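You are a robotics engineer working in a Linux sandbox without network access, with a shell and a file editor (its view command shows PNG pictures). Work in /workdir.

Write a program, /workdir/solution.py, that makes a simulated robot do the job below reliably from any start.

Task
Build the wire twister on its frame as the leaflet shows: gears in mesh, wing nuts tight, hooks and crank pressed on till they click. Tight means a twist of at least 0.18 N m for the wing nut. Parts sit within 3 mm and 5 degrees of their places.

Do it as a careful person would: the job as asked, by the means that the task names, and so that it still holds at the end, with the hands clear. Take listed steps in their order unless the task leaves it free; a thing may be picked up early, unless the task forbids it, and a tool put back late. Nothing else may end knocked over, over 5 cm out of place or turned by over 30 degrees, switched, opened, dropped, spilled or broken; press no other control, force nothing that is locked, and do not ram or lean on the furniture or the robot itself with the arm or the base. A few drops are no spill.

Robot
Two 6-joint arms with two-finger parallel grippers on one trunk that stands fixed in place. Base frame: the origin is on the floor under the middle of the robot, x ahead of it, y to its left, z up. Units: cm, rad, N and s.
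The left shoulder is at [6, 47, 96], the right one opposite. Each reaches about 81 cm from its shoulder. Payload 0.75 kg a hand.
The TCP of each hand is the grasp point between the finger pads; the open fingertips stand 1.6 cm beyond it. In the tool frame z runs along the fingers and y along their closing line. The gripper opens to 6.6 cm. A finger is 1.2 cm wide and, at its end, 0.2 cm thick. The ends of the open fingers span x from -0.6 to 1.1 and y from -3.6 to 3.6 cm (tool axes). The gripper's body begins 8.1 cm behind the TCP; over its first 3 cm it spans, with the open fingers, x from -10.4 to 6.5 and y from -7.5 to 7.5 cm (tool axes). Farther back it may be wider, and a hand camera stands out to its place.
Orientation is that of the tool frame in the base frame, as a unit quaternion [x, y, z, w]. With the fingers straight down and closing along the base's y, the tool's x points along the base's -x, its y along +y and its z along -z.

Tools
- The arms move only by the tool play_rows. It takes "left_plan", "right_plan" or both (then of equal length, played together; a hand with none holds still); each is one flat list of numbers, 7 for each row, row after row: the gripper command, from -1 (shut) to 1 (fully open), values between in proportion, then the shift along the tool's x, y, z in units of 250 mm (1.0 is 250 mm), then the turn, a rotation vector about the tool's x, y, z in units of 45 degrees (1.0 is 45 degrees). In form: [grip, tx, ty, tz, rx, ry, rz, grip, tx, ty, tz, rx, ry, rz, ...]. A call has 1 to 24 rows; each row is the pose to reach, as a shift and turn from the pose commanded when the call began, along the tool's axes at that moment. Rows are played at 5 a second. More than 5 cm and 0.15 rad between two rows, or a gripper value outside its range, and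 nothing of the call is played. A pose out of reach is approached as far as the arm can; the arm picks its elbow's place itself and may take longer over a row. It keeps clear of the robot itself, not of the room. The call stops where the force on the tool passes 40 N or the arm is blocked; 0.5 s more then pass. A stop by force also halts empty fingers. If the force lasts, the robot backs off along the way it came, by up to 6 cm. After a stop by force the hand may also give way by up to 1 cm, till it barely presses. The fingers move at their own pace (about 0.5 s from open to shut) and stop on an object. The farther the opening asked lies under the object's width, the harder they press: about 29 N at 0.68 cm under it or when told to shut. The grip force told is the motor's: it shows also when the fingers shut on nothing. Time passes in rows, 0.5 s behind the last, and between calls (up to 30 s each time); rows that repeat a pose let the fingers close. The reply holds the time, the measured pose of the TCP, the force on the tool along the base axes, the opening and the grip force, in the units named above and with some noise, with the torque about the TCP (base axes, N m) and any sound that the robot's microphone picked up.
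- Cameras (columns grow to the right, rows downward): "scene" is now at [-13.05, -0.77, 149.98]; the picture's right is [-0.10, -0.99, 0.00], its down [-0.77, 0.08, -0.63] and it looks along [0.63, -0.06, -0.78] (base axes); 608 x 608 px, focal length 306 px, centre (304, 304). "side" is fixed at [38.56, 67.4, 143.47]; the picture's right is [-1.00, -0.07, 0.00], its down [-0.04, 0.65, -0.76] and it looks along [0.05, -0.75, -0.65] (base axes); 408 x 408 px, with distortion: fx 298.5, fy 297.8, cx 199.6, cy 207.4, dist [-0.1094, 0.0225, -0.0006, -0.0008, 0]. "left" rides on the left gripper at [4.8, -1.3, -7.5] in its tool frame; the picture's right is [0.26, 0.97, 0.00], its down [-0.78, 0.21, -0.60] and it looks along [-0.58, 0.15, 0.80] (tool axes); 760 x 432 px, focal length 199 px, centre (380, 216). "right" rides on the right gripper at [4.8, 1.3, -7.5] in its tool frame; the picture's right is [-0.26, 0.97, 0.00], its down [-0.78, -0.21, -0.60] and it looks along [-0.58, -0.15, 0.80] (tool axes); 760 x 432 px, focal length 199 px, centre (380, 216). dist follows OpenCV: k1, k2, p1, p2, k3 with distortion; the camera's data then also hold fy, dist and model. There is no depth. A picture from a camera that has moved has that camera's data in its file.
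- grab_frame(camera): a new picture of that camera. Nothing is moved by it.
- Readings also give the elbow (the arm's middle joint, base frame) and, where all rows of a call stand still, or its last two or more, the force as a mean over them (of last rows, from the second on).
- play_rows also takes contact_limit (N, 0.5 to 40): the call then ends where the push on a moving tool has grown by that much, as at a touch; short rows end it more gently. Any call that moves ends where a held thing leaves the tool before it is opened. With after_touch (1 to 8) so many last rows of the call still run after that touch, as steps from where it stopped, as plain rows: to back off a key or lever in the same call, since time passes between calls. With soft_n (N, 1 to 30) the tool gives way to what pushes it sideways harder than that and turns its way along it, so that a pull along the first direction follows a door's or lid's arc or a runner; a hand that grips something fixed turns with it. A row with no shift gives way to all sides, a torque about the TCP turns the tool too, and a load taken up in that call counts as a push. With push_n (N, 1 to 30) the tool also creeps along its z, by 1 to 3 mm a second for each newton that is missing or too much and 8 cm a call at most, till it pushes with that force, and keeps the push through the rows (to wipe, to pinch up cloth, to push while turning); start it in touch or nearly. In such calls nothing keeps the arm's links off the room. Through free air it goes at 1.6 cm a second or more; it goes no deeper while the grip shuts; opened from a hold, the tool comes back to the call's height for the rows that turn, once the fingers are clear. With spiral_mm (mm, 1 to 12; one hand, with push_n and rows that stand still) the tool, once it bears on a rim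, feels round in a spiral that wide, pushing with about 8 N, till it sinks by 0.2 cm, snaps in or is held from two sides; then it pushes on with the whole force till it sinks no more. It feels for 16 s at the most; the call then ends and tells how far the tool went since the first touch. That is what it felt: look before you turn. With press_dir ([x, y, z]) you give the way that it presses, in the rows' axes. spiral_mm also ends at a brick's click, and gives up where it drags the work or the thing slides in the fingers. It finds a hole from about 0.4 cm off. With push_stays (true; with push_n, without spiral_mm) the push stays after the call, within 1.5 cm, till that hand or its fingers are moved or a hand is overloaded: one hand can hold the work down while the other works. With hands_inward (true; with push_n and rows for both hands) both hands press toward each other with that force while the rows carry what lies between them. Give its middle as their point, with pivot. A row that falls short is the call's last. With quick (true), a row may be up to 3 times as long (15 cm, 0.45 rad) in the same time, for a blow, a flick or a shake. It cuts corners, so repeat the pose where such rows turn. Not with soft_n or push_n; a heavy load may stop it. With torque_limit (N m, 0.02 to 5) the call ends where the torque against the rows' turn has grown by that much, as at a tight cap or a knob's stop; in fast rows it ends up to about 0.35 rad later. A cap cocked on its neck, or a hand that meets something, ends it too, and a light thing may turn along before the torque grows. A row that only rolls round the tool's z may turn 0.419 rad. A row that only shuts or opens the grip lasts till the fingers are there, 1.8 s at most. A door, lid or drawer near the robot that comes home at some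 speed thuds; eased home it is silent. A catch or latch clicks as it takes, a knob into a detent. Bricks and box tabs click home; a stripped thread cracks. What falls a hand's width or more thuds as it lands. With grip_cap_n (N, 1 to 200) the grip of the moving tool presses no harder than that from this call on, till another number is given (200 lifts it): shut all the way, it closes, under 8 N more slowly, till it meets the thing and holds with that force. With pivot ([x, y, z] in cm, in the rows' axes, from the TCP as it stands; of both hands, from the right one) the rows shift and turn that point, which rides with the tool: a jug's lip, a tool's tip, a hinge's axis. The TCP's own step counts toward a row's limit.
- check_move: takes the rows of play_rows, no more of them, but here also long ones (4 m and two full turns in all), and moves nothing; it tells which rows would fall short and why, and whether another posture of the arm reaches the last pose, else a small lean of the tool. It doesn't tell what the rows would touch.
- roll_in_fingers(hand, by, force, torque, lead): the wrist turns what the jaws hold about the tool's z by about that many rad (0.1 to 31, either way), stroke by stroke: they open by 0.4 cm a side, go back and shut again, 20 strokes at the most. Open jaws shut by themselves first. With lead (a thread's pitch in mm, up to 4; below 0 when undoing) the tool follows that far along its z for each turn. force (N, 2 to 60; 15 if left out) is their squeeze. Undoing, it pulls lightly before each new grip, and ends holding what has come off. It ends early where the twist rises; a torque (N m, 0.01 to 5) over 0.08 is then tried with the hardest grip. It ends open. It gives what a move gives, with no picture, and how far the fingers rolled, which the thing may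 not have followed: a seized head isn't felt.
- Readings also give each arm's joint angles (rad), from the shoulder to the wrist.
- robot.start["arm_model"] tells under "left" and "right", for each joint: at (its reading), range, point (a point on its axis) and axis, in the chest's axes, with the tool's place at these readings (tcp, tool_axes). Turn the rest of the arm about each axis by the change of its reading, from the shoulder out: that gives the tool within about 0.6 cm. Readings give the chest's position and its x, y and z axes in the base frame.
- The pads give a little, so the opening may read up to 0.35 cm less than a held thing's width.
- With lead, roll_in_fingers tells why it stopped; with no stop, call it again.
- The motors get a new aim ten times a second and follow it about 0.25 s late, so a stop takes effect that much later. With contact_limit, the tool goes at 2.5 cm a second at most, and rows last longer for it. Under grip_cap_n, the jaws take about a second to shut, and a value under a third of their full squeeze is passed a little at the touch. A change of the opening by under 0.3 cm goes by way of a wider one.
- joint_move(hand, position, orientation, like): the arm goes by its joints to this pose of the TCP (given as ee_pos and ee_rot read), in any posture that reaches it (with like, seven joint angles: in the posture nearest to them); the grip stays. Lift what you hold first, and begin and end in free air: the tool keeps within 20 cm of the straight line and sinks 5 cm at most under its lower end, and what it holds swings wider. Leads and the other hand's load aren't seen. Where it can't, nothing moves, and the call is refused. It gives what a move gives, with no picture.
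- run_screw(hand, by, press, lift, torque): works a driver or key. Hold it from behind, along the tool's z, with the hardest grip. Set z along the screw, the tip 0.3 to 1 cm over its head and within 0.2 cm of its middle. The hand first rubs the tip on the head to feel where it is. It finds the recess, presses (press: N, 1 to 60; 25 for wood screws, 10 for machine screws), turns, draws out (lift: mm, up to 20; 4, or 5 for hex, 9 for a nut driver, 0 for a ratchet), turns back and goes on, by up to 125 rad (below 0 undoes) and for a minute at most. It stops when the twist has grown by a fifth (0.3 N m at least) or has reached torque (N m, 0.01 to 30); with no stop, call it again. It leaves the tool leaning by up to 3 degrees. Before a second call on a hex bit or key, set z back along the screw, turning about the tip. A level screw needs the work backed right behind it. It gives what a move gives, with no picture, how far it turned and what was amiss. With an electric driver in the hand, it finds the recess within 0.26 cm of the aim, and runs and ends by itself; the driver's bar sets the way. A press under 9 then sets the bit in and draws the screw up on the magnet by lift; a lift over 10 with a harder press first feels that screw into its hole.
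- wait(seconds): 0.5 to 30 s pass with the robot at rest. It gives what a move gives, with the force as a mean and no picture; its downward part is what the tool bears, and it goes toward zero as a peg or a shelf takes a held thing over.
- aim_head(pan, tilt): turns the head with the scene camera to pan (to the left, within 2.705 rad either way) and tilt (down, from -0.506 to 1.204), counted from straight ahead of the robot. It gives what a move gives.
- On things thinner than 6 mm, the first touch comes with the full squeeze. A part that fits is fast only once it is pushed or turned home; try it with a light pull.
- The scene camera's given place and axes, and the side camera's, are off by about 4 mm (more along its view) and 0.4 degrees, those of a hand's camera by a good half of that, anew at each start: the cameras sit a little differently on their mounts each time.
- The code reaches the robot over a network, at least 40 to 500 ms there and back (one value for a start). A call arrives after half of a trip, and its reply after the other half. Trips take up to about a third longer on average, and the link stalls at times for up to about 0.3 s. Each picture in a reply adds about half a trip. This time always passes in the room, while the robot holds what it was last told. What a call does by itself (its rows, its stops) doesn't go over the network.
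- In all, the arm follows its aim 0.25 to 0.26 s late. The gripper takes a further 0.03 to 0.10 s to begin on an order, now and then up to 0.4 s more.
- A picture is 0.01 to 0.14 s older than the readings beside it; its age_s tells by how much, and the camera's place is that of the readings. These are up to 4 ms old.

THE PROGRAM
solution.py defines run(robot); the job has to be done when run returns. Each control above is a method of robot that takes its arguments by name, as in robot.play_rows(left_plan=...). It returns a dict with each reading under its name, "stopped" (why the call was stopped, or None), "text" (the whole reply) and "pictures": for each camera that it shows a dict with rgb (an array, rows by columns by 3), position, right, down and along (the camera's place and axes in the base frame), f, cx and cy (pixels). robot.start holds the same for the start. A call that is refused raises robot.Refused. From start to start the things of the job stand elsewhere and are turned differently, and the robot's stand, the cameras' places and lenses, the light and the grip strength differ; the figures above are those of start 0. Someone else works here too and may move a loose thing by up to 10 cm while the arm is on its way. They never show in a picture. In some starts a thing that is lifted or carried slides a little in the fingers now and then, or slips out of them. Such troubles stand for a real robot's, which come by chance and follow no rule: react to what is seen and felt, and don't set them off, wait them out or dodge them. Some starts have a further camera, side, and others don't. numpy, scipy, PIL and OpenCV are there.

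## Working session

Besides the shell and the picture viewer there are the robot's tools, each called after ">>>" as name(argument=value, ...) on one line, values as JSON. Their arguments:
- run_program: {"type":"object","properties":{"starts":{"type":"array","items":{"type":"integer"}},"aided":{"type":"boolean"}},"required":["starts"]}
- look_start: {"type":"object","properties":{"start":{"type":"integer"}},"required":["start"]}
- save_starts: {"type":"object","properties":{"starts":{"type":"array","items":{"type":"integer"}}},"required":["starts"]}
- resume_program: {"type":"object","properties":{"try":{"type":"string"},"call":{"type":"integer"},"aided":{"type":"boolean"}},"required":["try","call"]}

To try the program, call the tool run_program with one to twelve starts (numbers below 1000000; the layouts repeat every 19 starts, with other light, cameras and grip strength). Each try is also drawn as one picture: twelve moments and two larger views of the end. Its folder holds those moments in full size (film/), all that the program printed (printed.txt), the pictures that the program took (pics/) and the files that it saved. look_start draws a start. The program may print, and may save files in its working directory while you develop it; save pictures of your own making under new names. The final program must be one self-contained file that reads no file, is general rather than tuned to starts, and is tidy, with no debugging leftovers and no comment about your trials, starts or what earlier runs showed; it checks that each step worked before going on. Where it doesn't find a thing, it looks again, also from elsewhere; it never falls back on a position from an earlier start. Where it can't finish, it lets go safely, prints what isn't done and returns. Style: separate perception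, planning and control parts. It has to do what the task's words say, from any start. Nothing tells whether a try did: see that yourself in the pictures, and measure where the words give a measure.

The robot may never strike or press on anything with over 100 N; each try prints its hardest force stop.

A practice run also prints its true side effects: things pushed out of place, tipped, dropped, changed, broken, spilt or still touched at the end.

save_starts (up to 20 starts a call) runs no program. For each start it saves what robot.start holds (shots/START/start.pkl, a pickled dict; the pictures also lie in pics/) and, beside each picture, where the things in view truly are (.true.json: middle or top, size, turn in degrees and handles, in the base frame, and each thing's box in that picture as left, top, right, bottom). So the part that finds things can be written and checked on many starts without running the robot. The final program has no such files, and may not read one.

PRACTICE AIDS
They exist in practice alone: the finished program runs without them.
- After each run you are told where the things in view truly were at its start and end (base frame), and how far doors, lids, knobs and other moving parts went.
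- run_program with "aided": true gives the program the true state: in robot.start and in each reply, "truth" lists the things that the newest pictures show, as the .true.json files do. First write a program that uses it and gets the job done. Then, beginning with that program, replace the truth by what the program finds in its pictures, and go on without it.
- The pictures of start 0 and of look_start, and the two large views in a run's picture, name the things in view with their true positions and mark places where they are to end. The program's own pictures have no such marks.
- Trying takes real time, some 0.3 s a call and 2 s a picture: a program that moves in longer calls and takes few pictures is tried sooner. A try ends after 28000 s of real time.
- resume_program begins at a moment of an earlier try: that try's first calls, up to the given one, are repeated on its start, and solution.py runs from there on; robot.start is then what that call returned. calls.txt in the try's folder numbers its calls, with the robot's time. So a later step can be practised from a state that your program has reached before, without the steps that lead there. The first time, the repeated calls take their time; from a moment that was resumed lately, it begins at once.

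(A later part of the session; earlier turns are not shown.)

```bash
cd /workdir && cat dev.py build.sh res.sh lg.sh off.py; cat /tmp/x3.py
```

```text
# ---------------- development hooks (not part of the final program) ----------------
import pickle as _pk, traceback as _tb, time as _time
np.set_printoptions(precision=2, suppress=True, linewidth=220)
_LOG = open("log.txt", "w"); _N = [0, 0]; _JOB = []; _SHOTS = []; _MOVES = []; _TRUTH = []; RESUME = None; STOP = 99
def _fmt(a):
    if isinstance(a, np.ndarray) and a.shape == (6,): return "[%.1f %.1f %.1f mm %.1f %.1f %.1f deg]" % (*(a[:3] * 10), *(a[3:] / DEG))
    if isinstance(a, (float, np.floating)): return "%.2f" % a
    if isinstance(a, (list, tuple)): return "(" + " ".join(map(_fmt, a)) + ")"
    return str(a)
def note(*a, draw=None):
    tag = ""
    if draw is not None:
        shape, view, place = draw; _N[1] += 1; tag = " #%d" % _N[1]
        uv, _ = view.normals(*seen_contour(shape, inverse(view.camera) @ place))
        h = int(np.clip(np.abs(uv - np.median(uv, 0)).max() + 16, 40, 160)); c = np.clip(np.median(uv, 0), 0, view.image.shape[1::-1]).round().astype(int); o = c - h; s = 240 / (2 * h)
        im = cv2.copyMakeBorder(np.clip(view.image, 0, 255).astype("u1")[..., ::-1], 200, 200, 200, 200, 0)[o[1] + 200:o[1] + 200 + 2 * h, o[0] + 200:o[0] + 200 + 2 * h]
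        im = cv2.resize((255 * (im / 255.) ** .8).astype("u1"), (240, 240), interpolation=cv2.INTER_CUBIC)
        for p, ok in zip(uv, view.shows(uv)):
            x, y = ((p - o) * s).astype(int)
            if 0 <= x < 240 and 0 <= y < 240: im[y:y + 2, x:x + 1] = (255, 0, 255) if ok else (255, 255, 0)
        im = im[::-1, ::-1].copy(); cv2.putText(im, "%d %s" % (_N[1], a[0]), (2, 12), 0, .42, (0, 255, 255), 1); cv2.imwrite("d%03d.png" % _N[1], im)
        _SHOTS.append(dict(n=_N[1], tag=a[0], shape=shape.name, place=place, camera=view.camera, call=getattr(view, "call", None), side=getattr(view, "side", None), opening=getattr(view, "opening", None)))
        near = [t for t in _TRUTH if "centre" in t and np.linalg.norm(np.array(t["centre"][:2]) - place[:2, 3]) < 2 and shape.name.split()[-1] in t["name"]]
        if near: t = near[0]; tag += " T(%.1f %.1f %.1f mm yaw %.0f tilt %s)" % (*(10 * (np.r_[t["centre"][:2], t["foot_top_z"][0]] - place[:3, 3])), wrap(t["yaw"] * DEG - yaw_of(place), shape.period or 1e-6) / DEG, t["tilt"])
    _LOG.write("c%d " % _N[0] + " ".join(map(_fmt, a)) + tag + "\n"); _LOG.flush()
class _Counted:
    def __init__(s, r): s._r = r; s.start = r.start; s.Refused = r.Refused
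    def __getattr__(s, k):
        f = getattr(s._r, k)
        def g(**kw):
            _N[0] += 1; r = f(**kw)
            extra = [l for l in r.get("text", "").split("\n") if l and not l.startswith(("left_", "right_", "chest", "head", "time", "truth", "stops so far")) and "joints allow" not in l and k != "grab_frame"]
            if r.get("truth"): _TRUTH[:] = r["truth"]
            if extra: note("  TEXT", k, " | ".join(extra)[:400])
            if "pictures" in r and k == "grab_frame":
                for p in r["pictures"].values(): p["call"] = _N[0]
            return r
        return g
_view = Shot.view
def _shot_view(s):
    v = _view(s); v.call, v.side, v.opening = s.picture.get("call"), s.model.side, s.opening; return v
Shot.view = _shot_view
_trace = Arm.trace
def _tr(s, path, pushes=None, dwell=2, **k):
    q0 = solve_joints(s.side, s.read); r = _trace(s, path, pushes, dwell, **k)
    _MOVES.append(dict(call=_N[0], side=s.side, q0=q0, target=path[-1], n=len(path), q=solve_joints(s.side, s.read), heading=r[1], push=None if pushes is None else pushes[-1], lag=s.extra_lag.copy(), aim=solve_joints(s.side, s.aim), F=s.force, t=s.reply["time"]))
    return r
Arm.trace = _tr
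_init = Job.__init__
def _jinit(s, robot): _JOB.append(s); _init(s, robot)
Job.__init__ = _jinit
import io as _io
_CONST = {id(v): k for k, v in list(globals().items()) if isinstance(v, (Kind, Shape))}; _CONST.update({id(v): 'SLOTS[%d]' % i for i, v in enumerate(SLOTS)})
_CLS = {k: v for k, v in list(globals().items()) if isinstance(v, type) and v.__module__ == Job.__module__}
class _P(_pk.Pickler):
    def persistent_id(s, o):
        if isinstance(o, _Counted): return "robot"
        if isinstance(o, type) and _CLS.get(o.__name__) is o: return o.__name__
        return _CONST.get(id(o))
def _save(job, index):
    for a in job.arms.values(): a.reply = {k: v for k, v in a.reply.items() if k != "pictures"}
    with open("ck%02d.pkl" % index, "wb") as f: _P(f).dump((_N[0], index, job.__dict__))
    note("CHECKPOINT", index)
def _load(robot, blob):
    class U(_pk.Unpickler):
        def persistent_load(s, k): return robot if k == "robot" else eval(k)
    return U(_io.BytesIO(blob)).load()
def _resumed(robot):
    import base64, zlib
    _N[0], index, state = _load(robot, zlib.decompress(base64.b64decode(RESUME)))
    job = Job.__new__(Job); job.__dict__.update(state); _JOB.append(job)
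    return job, index + 1
def _run(robot):
    job, first = _resumed(robot) if RESUME else (Job(robot), 0)
    for index, (step, *arguments) in enumerate(job.steps()):
        if first <= index <= STOP:
            step(*arguments); _save(job, index)
def run(robot):
    try:
        (globals().get("experiment") or _run)(_Counted(robot))
    except Exception:
        note(_tb.format_exc()); print(_tb.format_exc()[-300:])
    finally:
        j = _JOB[0]
        _pk.dump(dict(shots=_SHOTS, moves=_MOVES, frame=j.bench.frame, models={k: (a.model.errors, a.model.mounts) for k, a in j.arms.items()}), open("dev.pkl", "wb"))

def brief(arm, look=True):
    if not look: return ""
    arm.shoot(); near = arm.tool[:2, 3]
    return " ".join("%s %s %s z%s" % (n, t["centre"][:2], t["yaw"], t["foot_top_z"][0]) for n, r in (("nut", 4), ("cover", 14)) for t in _TRUTH if n in t["name"] and np.linalg.norm(np.array(t["centre"][:2]) - near) < r)
#!/bin/bash
# ./build.sh [dev files...]: concatenates src/*.py (+ extras) into solution.py; lib.py is always the plain one
cd /workdir; cat src/[a-z]_*.py > lib.py; cat lib.py "$@" > solution.py
#!/bin/bash
# ./res.sh RUN INDEX [STOP] [extra files]: builds solution.py to resume after checkpoint INDEX of RUN; prints the call number
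cd /workdir; run=$1; i=$(printf %02d $2); stop=${3:-99}; shift; shift; shift
python3 -c "
import base64,zlib
print('RESUME = %r; STOP = $stop'%base64.b64encode(zlib.compress(open('runs/$run/ck$i.pkl','rb').read())).decode())" > /tmp/resume_blob.py
./build.sh dev.py /tmp/resume_blob.py "$@"; grep "CHECKPOINT $((10#$i))\$" runs/$run/log.txt
#!/bin/bash
# ./lg.sh RUN [from-call] [to-call]: compact log
awk -v a=${2:-0} -v b=${3:-99999} '{n=substr($1,2)+0; if ($1 !~ /^c[0-9]+$/ || (n>=a && n<=b)) print}' /workdir/runs/$1/log.txt | grep -v "stock" | sed 's/ -\?0\.[0-3] -\?0\.[0-3] -\?0\.[0-3] deg//g; s/ mm\]/]/g; s/ mm yaw -\?0 tilt 0//; s/  */ /g; s/-0\.0\b/0/g; s/\b0\./\./g' | cut -c1-220
"""offline helpers"""
import sys,pickle,glob,time;sys.path.insert(0,'/workdir')
from lib import *
from mont import mont,zoom
np.set_printoptions(precision=2,suppress=True,linewidth=200)
def old_log(run):
    L=pickle.load(open(f'/workdir/runs/{run}/log.pkl','rb'))
    F={s:sorted(glob.glob(f'/workdir/runs/{run}/pics/*_{s}.png'),key=lambda f:int(f.split('/')[-1].split('_')[0])) for s in('left','right')}
    out=[]
    for d in L:
        if 'pic' in d:
            s=d['side'];d['file']=F[s][d['n']];d['pic']['rgb']=cv2.imread(d['file'])[...,::-1]
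            d['q']=np.array(d[s+'_joint angles'])[[0,1,3,4,5,6]]*JOINT_SIGNS[s]
            d['read']=pose(d[s+'_ee_pos'],Rotation.from_quat(d[s+'_ee_rot']).as_matrix());d['given']=camera_pose(d['pic']);d['op']=d[s+'_opening'];out.append(d)
        elif 'scene' in d: out.append(d)
    return out
def draw(view,items,half=40,s=4,centre=None,rgb=None,gamma=1,text=None,flip=True):
    """items: (shape,place in world)"""
    im=np.clip(view.image if rgb is None else rgb,0,255).astype('u1')[...,::-1]
    C=[view.normals(*seen_contour(sh,inverse(view.camera)@pl)) for sh,pl in items]
    hx,hy=(half,half) if np.isscalar(half) else half
    c=np.clip((C[0][0].mean(0) if centre is None else np.array(centre)),0,im.shape[1::-1]).round().astype(int)
    o=c-[hx,hy];P=400
    im=cv2.copyMakeBorder(im,P,P,P,P,0)[o[1]+P:o[1]+P+2*hy,o[0]+P:o[0]+P+2*hx]
    im=cv2.resize((255*(im/255.)**gamma).astype('u1'),None,fx=s,fy=s,interpolation=cv2.INTER_CUBIC)
    for uv,n in C:
        for p,ok in zip(uv,view.shows(uv)):
            cv2.circle(im,tuple(int(v) for v in np.clip((p-o)*s-.5,-99,9999).round()),1,(255,0,255) if ok else (255,255,0),-1)
    if flip and view.image.shape[1]==760: im=im[::-1,::-1].copy()
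    if text: cv2.putText(im,text,(2,12),0,.42,(0,255,255),1)
    return im
def show(ims,cols,out='/workdir/v/a.png'): mont(ims,out,cols,flip=False)
def start0_views():
    M,frame=pickle.load(open('/tmp/cal11.pkl','rb'))[0];out={}
    for run in('009','010','011'):
        for i,d in enumerate(e for e in old_log(run+'_start0') if 'pic' in e):
            d['v']=View(d['pic'],M[d['side']].camera(d['q'],d['given']));out[int(run),i]=d
    return out,M,frame
def rectify(v,c,w=2,z0=-.5,z1=4.5,s=60,axis=None,top=False,gamma=.8):
    c=np.array(c,float);d=unit(np.r_[(c-v.camera[:3,3])[:2],0]);e=np.cross(d,UP) if axis is None else np.array(axis,float)
    up=np.cross(UP,e) if top else UP
    X,Z=np.meshgrid(np.arange(-w,w,1/s),np.arange(z1,z0,-1/s));uv=v.project(c+X[...,None]*e+Z[...,None]*up).astype('f4')-.5
    im=cv2.remap(v.raw if hasattr(v,'raw') else v.image,uv,None,cv2.INTER_CUBIC);im=(255*(np.clip(im,0,255)/255)**gamma).astype('u1')[...,::-1].copy()
    for x in np.arange(np.ceil(-w*2)/2,w,.5):
        for z in np.arange(np.ceil(z0*2)/2,z1,.5): cv2.circle(im,(int((x+w)*s),int((z1-z)*s)),2 if x%1==0 and z%1==0 else 1,(0,0,255) if x and z else (255,0,255),-1)
    for z in np.arange(np.ceil(z0),z1):cv2.putText(im,'%d'%z,(1,int((z1-z)*s)+4),0,.4,(0,255,255),1)
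    return im
import json
def run_views(run):
    """the noted views of a dev run, with the fingers hidden"""
    d=pickle.load(open(f'/workdir/runs/{run}/dev.pkl','rb'));M={}
    for s,(e,m) in d['models'].items(): M[s]=ArmModel(s);M[s].errors=e;M[s].mounts=m
    calls=[l.split() for l in open(f'/workdir/runs/{run}/calls.txt') if l[0].isdigit()]
    fs=sorted(glob.glob(f'/workdir/runs/{run}/pics/*.png'),key=lambda f:int(f.split('/')[-1].split('_')[0]))
    J={f:json.load(open(f[:-3]+'json')) for f in fs};out=[]
    for s in d['shots']:
        if not s['side']: continue
        c=[f for f in fs if s['side'] in f and not f.split('/')[-1].startswith('000')]
        grabs=[int(l[0]) for l in calls if l[-1]=='grab_frame' or 'grab_frame' in l]
        allf=[f for f in fs if not f.split('/')[-1].startswith('000')]
        f=allf[len(allf)-len(grabs)+grabs.index(s['call'])]
        if s['side'] not in f: continue
        p=dict(J[f]);p['rgb']=cv2.imread(f)[...,::-1];v=View(p,s['camera'])
        v.hide([apply(inverse(M[s['side']].mount()),h) for h in hand_hulls(s['opening'])]);s['v']=v;s['file']=f;out.append(s)
    return out,d
def torque_test(job,arm,fork,sweep,reached):
    for limit in ((.2,.25,.3,.35,.4,.5,.7) if arm.side=="right" else (.2,.25,.3)):
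        if reached>125*DEG:
            arm.set_grip(5.2); arm.trace(sweep(reached,reached-200*DEG,.14)); arm.settle(fork(reached-200*DEG),.15,.3,4); arm.set_grip(2.4); reached-=185*DEG
        arm.trace(sweep(reached,reached-15*DEG,.1)); arm.settle(fork(reached-15*DEG),.15,.3,3)
        free,_=arm.trace(sweep(reached-15*DEG,reached+25*DEG,.03),torque_limit=limit)
        reached=turn_vector(fork(0)[:3,:3].T@arm.tool[:3,:3])[2]
        note("limit",limit,free,reached/DEG,arm.miss(fork(reached)),arm.opening,arm.reply[arm.side+"_moment"][2],brief(arm))
    arm.set_grip(5.2); arm.move(raised(arm.tool,4))
def experiment(robot):
    job,_=_resumed(robot)
    b=job.bench=Bench(); b.frame,b.table,b.loose=job.frame,job.table,job.loose; job.models=[a.model for a in job.arms.values()]
    b.built={s:Part(p.kind,inverse(b.frame)@p.place) for s,p in zip(SLOTS,job.built)}
    for a in job.arms.values(): a.aim_is_known=False; a.clicks=0
    note([(p.kind.shape.name,p.place[:2,3]) for p in b.loose])
    for index,(step,*arguments) in enumerate(job.steps()):
        if index>=15 and index!=17: step(*arguments); _save(job,index)
        if index==17: b.built[SLOTS[15]]=Part(BUSHES,b.seat(SLOTS[4]))
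```

```bash
cd /workdir && ./lg.sh 029_start0 | cut -c1-200 | awk 'NR<=200' | grep -v "^c[0-9]* stroke [0-9] " | head -120; ls runs | tail -8
```

```text
c384 ((wing nut [ 41.83 -22.27]) (wing nut [ 45.8 -18.88]) (hook [ 47.35 -40.5 ]) (hook [ 54.38 -44.21]) (hook [ 66.76 -44.11]) (crank [ 50.69 -30.37]))
c384 shift 0
c386 PLAN wing nut right [ 3. 9.84 57.86] .34
c390 look 1.00 [.2 .4 0 mm .0 .0 1.4 deg] #1 T(3.5 -.7 .6)
c392 hover (.96 1.08) [.1 .0 -.9] [ 41.85 -22.23 73.85] #2 T(3.5 -.7 1.5)
c395 closed [.7 .8 .5] 3.50 [1.2 -.3 .5] [ .25 -.06 2.2 ]
c398 held 3.50 (.66 .67 .67) [ .03 . -. ] [ .02 . -. ] [-.1 -.1 0] #3 T(3.3 -.5 1.5)
c398 frame .53 [.0 -.4 .0] #4
c402 on stud [-.2 -.1 -5.9]
c403 swung [-.1 .4 -5.7 mm .0 .1 -.5 deg]
c407 frame .62 [.1 -.3 0] #5
c407 placed .72 [-.1 .2 0 mm 0 .0 .6 deg] #6 T(3.4 .0 .8)
c407 fork tilt .00
c478 stroke 10 -114.00 113.93 [-1.3 .7 -.8 mm -.1 .5 .0 deg] 
c486 stroke 11 -114.00 113.61 [-1.0 .1 .0] 
c491 TEXT play_rows stopped in row 19 (right hand): the torque grew by the amount asked; the commanded pose is now the measured one
c492 stroke 12 -114.00 -43.12 [.4 .9 .5 mm .3 -.4 0 deg] nut [51.8, -11.7] -50.0 z79.6 cover [56.5, -5.1] -90.0 z78.8
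c499 limit .20 True -17.45 [-5.4 -1.1 -12.8 mm -.7 1.2 0 deg] 2.36 .02 nut [51.8, -11.7] -50.0 z79.6 cover [56.5, -5.1] -90.0 z78.8
c506 limit .25 True 8.47 [-6.9 3.7 -7.3 mm -.5 1.1 .0 deg] 2.35 .01 nut [51.8, -11.7] -50.0 z79.6 cover [56.5, -5.1] -90.0 z78.8
c513 limit .30 True 34.05 [-5.2 1.3 -12.9 mm -.8 1.4 .0 deg] 2.38 .00 nut [51.8, -11.7] -50.0 z79.6 cover [56.5, -5.1] -90.0 z78.8
c520 limit .35 True 59.52 [-3.0 -.5 -12.0 mm -.8 1.4 .0 deg] 2.34 .01 nut [51.8, -11.7] -50.0 z79.6 cover [56.5, -5.1] -90.0 z78.8
c527 limit .40 True 84.90 [-3.6 -.3 -12.1 mm -.8 1.2 .0 deg] 2.39 -.04 nut [51.8, -11.7] -50.0 z79.6 cover [56.5, -5.1] -90.0 z78.8
c534 limit .50 True 109.87 [-2.6 -4.5 -14.4 mm -.8 1.6 .0 deg] 2.39 -.01 nut [51.8, -11.7] -50.0 z79.6 cover [56.5, -5.1] -90.0 z78.8
c541 limit .70 True 134.86 [-1.8 -3.1 -13.6 mm -1.0 1.5 .0 deg] 2.39 .00 nut [51.8, -11.7] -50.0 z79.6 cover [56.5, -5.1] -90.0 z78.8
c543 CHECKPOINT 15
c543 shift 14
c545 PLAN cover left [ 39. -55.22 -55.22] 1.25
c547 look .99 [.0 -.1 0] #7 T(3.5 -15.6 .6 mm yaw -90 tilt 0)
c549 hover (.94 1.08) [-.1 .4 0] [56.14 -3.5 78.73] #8 T(3.6 -16.0 .7 mm yaw -90 tilt 0)
c552 closed [.7 -.2 .5] 2.46 [.4 -.4 .4] [1.28 . 2.61]
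c553 drawn [15.4 18.8 -.8 mm .6 -.2 1.6 deg] [ 15.5 -22.17 -7.24] 2.41
c554 drawn [17.8 22.2 -1.2 mm .7 .2 2.0 deg] [ 12.21 -20.43 -7.91] 2.39
c555 drawn [19.7 26.3 -1.2 mm .7 .4 2.6 deg] [ 9.29 -18.99 -7.65] 2.39
c556 drawn [24.4 30.1 -1.6 mm .4 .1 3.1 deg] [ 5.88 -17.59 -8.24] 2.39
c557 drawn [27.6 34.4 -1.9 mm .3 -.1 3.8 deg] [ -1.35 -14.06 -6.26] 2.39
c558 drawn [30.3 39.1 -1.7 mm .5 -.4 4.1 deg] [-15.28 -5.75 1.37] 2.39
c559 drawn [30.4 39.6 -1.6 mm .5 -.1 4.2 deg] [-16.71 -4.8 3.88] 2.39
c560 drawn [30.3 39.7 -1.6 mm .6 -.4 4.4 deg] [-15.51 -4.6 4.64] 2.39
c561 drawn [29.9 36.7 -1.7 mm .4 -.2 4.1 deg] [-17.11 -4.28 1.94] 2.39
c562 drawn [30.5 39.3 -1.9 mm .3 -.3 4.7 deg] [-19.59 -2.47 4.7 ] 2.39
c567 frame .48 [1.7 -3.3 0 mm 0 .0 3.6 deg] #9
c573 relay at [30. -9. 73.94] (.10 .26 .05 .12 .29 .12 .09 .24)
c573 PLAN wing nut right [ . -1.27 83.2 ] .06
c575 look .99 [.2 0 0 mm .0 .0 -.6 deg] #10 T(3.8 -.2 .6 mm yaw -1 tilt 0)
c577 hover (.97 1.09) [.0 .1 -.5 mm .0 .0 .4 deg] [ 45.82 -18.87 73.89] #11 T(3.8 -.3 1.1 mm yaw -1 tilt 0)
c582 closed [.3 .2 .3] 3.49 [.4 .4 .2] [.28 .04 2.2 ]
c586 held 3.49 (.61 .61 .61) [ .01 .02 -. ] [ .01 .02 -. ] [-.1 0 .0] #12 T(4.0 0 -.4 mm yaw -1 tilt 1)
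c592 PLAN wing nut left [ 18. -96.8 -14.38] .59
c594 look .99 [.1 -.5 0 mm 0 .0 .4 deg] #13 T(2.9 -.5 .6 mm yaw -1 tilt 0)
c596 hover (.99 .93) [.0 -.1 -.4] [30.01 -9.06 73.91] #14 T(2.9 -.4 .9)
c600 closed [.6 1.2 -.4] 3.48 [.3 .9 -.2] [.75 .01 2.29]
c603 held 3.48 (.35 .62 .62) [ .09 -.01 -.02] [ .09 -. -.01] [-.5 .1 0] #15 T(3.4 -.8 .4)
c603 frame .59 [.0 .5 .0] #16 T(2.7 -14.9 -25.4 mm yaw -90 tilt 0)
c607 on stud [-.8 -.3 -7.1]
c608 swung [-.2 0 -7.0]
c612 frame .43 [.1 .0 .0] #17
c612 placed 1.02 [.3 .0 .0] #18 T(3.4 -.3 .8)
c612 fork tilt 15.00
c687 stroke 10 -114.00 114.01 [.1 -.1 -.8] 
c694 stroke 11 -114.00 113.78 [-.2 .3 -.5] 
c700 TEXT play_rows stopped in row 19 (left hand): the torque grew by the amount asked; the commanded pose is now the measured one
c701 stroke 12 -114.00 -44.58 [-.8 -.1 1.2] nut [58.0, 11.7] 58.0 z79.6 cover [53.2, 5.1] -92.0 z78.8
c702 TEXT play_rows stopped in row 4 (left hand): the held thing left the tool; the commanded pose is now the measured one
c708 limit .20 True -18.75 [.5 6.8 -7.7 mm .7 .5 .1 deg] 2.38 -.01 nut [58.4, 11.5] 53.0 z79.6 cover [53.4, 5.1] -93.0 z78.8
c715 limit .25 True 7.13 [1.2 6.9 -4.6 mm .7 .3 .1 deg] 2.37 -.02 nut [58.5, 11.5] 53.0 z79.6 cover [53.5, 5.1] -93.0 z78.8
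c722 limit .30 True 32.88 [-2.1 3.6 -14.8 mm .8 1.0 .0 deg] 2.38 .00 nut [58.5, 11.5] 53.0 z79.6 cover [53.5, 5.1] -93.0 z78.8
c726 PLAN cover right [39. 48.9 50.06] 1.21
c728 look 1.09 [3.6 -.2 .1 mm .0 0 -1.7 deg] #19 T(3.0 -15.7 .5 mm yaw -90 tilt 0)
c730 hover (1.08 1.02) [0 -.1 .1] [53.2 6.67 78.76] #20 T(3.0 -15.7 .4 mm yaw -90 tilt 0)
c735 closed [.8 -.3 1.5] 2.43 [.3 0 1.2] [ 1.26 -.01 2.52]
c736 drawn [23.0 -23.6 -.3 mm -.7 -.2 -2.5 deg] [10.51 23.31 -8.06] 2.43
c737 drawn [26.2 -24.7 -.6 mm -.3 .0 -3.2 deg] [11.87 24.02 -7.94] 2.42
c738 drawn [29.4 -29.9 -.7 mm -.3 .0 -3.5 deg] [ 4.31 18.39 -6.58] 2.42
c739 drawn [33.1 -34.4 -.8 mm -.2 -.3 -4.1 deg] [-2.36 13.99 -4.52] 2.42
c740 drawn [34.2 -34.8 -.8 mm -.4 .1 -4.3 deg] [-20.13 -2.54 2.48] 2.42
c741 drawn [34.7 -35.8 -.8 mm .1 -.6 -4.3 deg] [-13.7 3.13 7.59] 2.45
c742 drawn [35.0 -35.5 -.8 mm -.5 -.3 -4.3 deg] [-12.13 4.62 2.85] 2.40
c743 drawn [34.7 -35.9 -.7 mm -.3 -.7 -4.3 deg] [-20.69 -2.68 8.93] 2.40
c744 drawn [34.9 -35.2 -.7 mm -.4 -.4 -4.0 deg] [-22.64 -4.4 5.85] 2.40
c745 drawn [35.0 -35.6 -.7 mm -.1 -.6 -4.1 deg] [-24.25 -6.66 8.35] 2.40
c750 frame .49 [1.5 2.3 .0 mm .0 0 -3.6 deg] #21
c750 CHECKPOINT 16
c750 PLAN hook right [30. 22.72 62.73] 1.00
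c753 look 1.03 [-2.2 -2.1 0] #22 T(6.5 .3 .6)
c755 hover (1.07 1.07) [1.9 .7 -1.6] [ 66.73 -44.26 73.78] #23 T(4.7 -.4 2.2)
c762 closed [.9 -.1 .8] 1.79 [.8 -.2 .6] [ .74 -.06 2.17]
c766 held 1.79 (.58 .84 .84) [-.09 -.01 .05] [-.09 . -. ] [.3 .4 .0] #24 T(4.3 .5 .4 mm yaw -0 tilt 1)
c766 frame .49 [.0 0 .0] #25
c771 mouth miss [-.1 .5 2.3]
c772 lowered [1.1 .8 8.7 mm .4 -.3 -.1 deg] [-9.6 -7.31 2.79]
c773 TEXT play_rows heard: snap
c773 pressed 3 [-.6 .2 .0] [-1.58 -1.65 10.11] 1.79
c774 pressed 6 [1.0 .5 -.4 mm .7 -.2 -.3 deg] [-8.74 -7.46 3.76] 1.79
c775 pressed 10 [.9 1.7 -.4] [-1.88 -.92 2.04] 1.79
c776 pressed 14 [.5 .5 .2 mm .4 -.3 .0 deg] [-.46 -1.07 16.46] 1.79
c777 pressed 18 [1.1 1.7 -.1] [18.8 15.03 8.11] 1.79
c778 pressed 24 [.9 2.0 5.4 mm .8 -.7 -.2 deg] [-3.67 -2.69 21.96] 1.79
c779 pressed 30 [2.0 3.6 5.1 mm 1.0 -.2 -.2 deg] [ 6.97 6.16 13.55] 1.79
c781 TEXT play_rows heard: pop
c782 held 1.79 (-.10 -.10 .28) [-.01 .01 . ] [-.53 .11 .02] [1.2 4.7 2.5] #26 T(2.8 -3.4 3.7 mm yaw -0 tilt 3)
c782 frame .52 [-.1 .0 0] #27
c783 mouth miss [-.5 -.3 -.8]
c784 lowered [1.2 -.9 6.6] [-2.78 -2.13 4.06]
c785 TEXT play_rows heard: snap
c785 pressed 3 [.8 -1.1 2.5] [4.17 3.44 8.1 ] 1.79
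c786 pressed 6 [.5 -.4 .6] [19.89 16.95 -4.33] 1.79
c787 pressed 10 [.6 -1.1 2.6] [1.78 2.2 9.16] 1.79
c788 pressed 14 [.8 -.8 2.4] [8.4 8.71 1.53] 1.79
c789 pressed 18 [1.7 .3 .7 mm .6 .0 -.6 deg] [13.83 12.33 3.03] 1.79
c790 pressed 24 [1.3 .4 2.9] [-1.24 .82 15.07] 1.78
c791 pressed 30 [1.8 1.3 2.6 mm .6 -.4 -.5 deg] [ 5.62 6.93 11.53] 1.78
c793 TEXT play_rows heard: pop
c794 held 1.78 (.28 .28 .82) [-.05 .03 .02] [-.18 -.11 -. ] [1.7 .8 .9] #28 T(1.8 -4.2 2.3 mm yaw -0 tilt 4)
c794 frame .52 [-.7 -.7 0] #29
c799 mouth miss [-.8 -1.0 -2.2]
c800 lowered [.7 -.2 5.4] [-10.36 -7.8 4.27]
c801 TEXT play_rows heard: snap
c801 pressed 3 [-.3 -.4 1.5] [-3.23 -1.45 5.65] 1.78
c802 pressed 6 [.2 .1 .4] [ 3.28 2.99 -5.3 ] 1.78
c803 pressed 10 [-.2 .1 1.4] [9.46 8.62 1.56] 1.78
022_start0
023_start0
024_start0
025_start0
026_start0
027_start0
028_start0
029_start0
```

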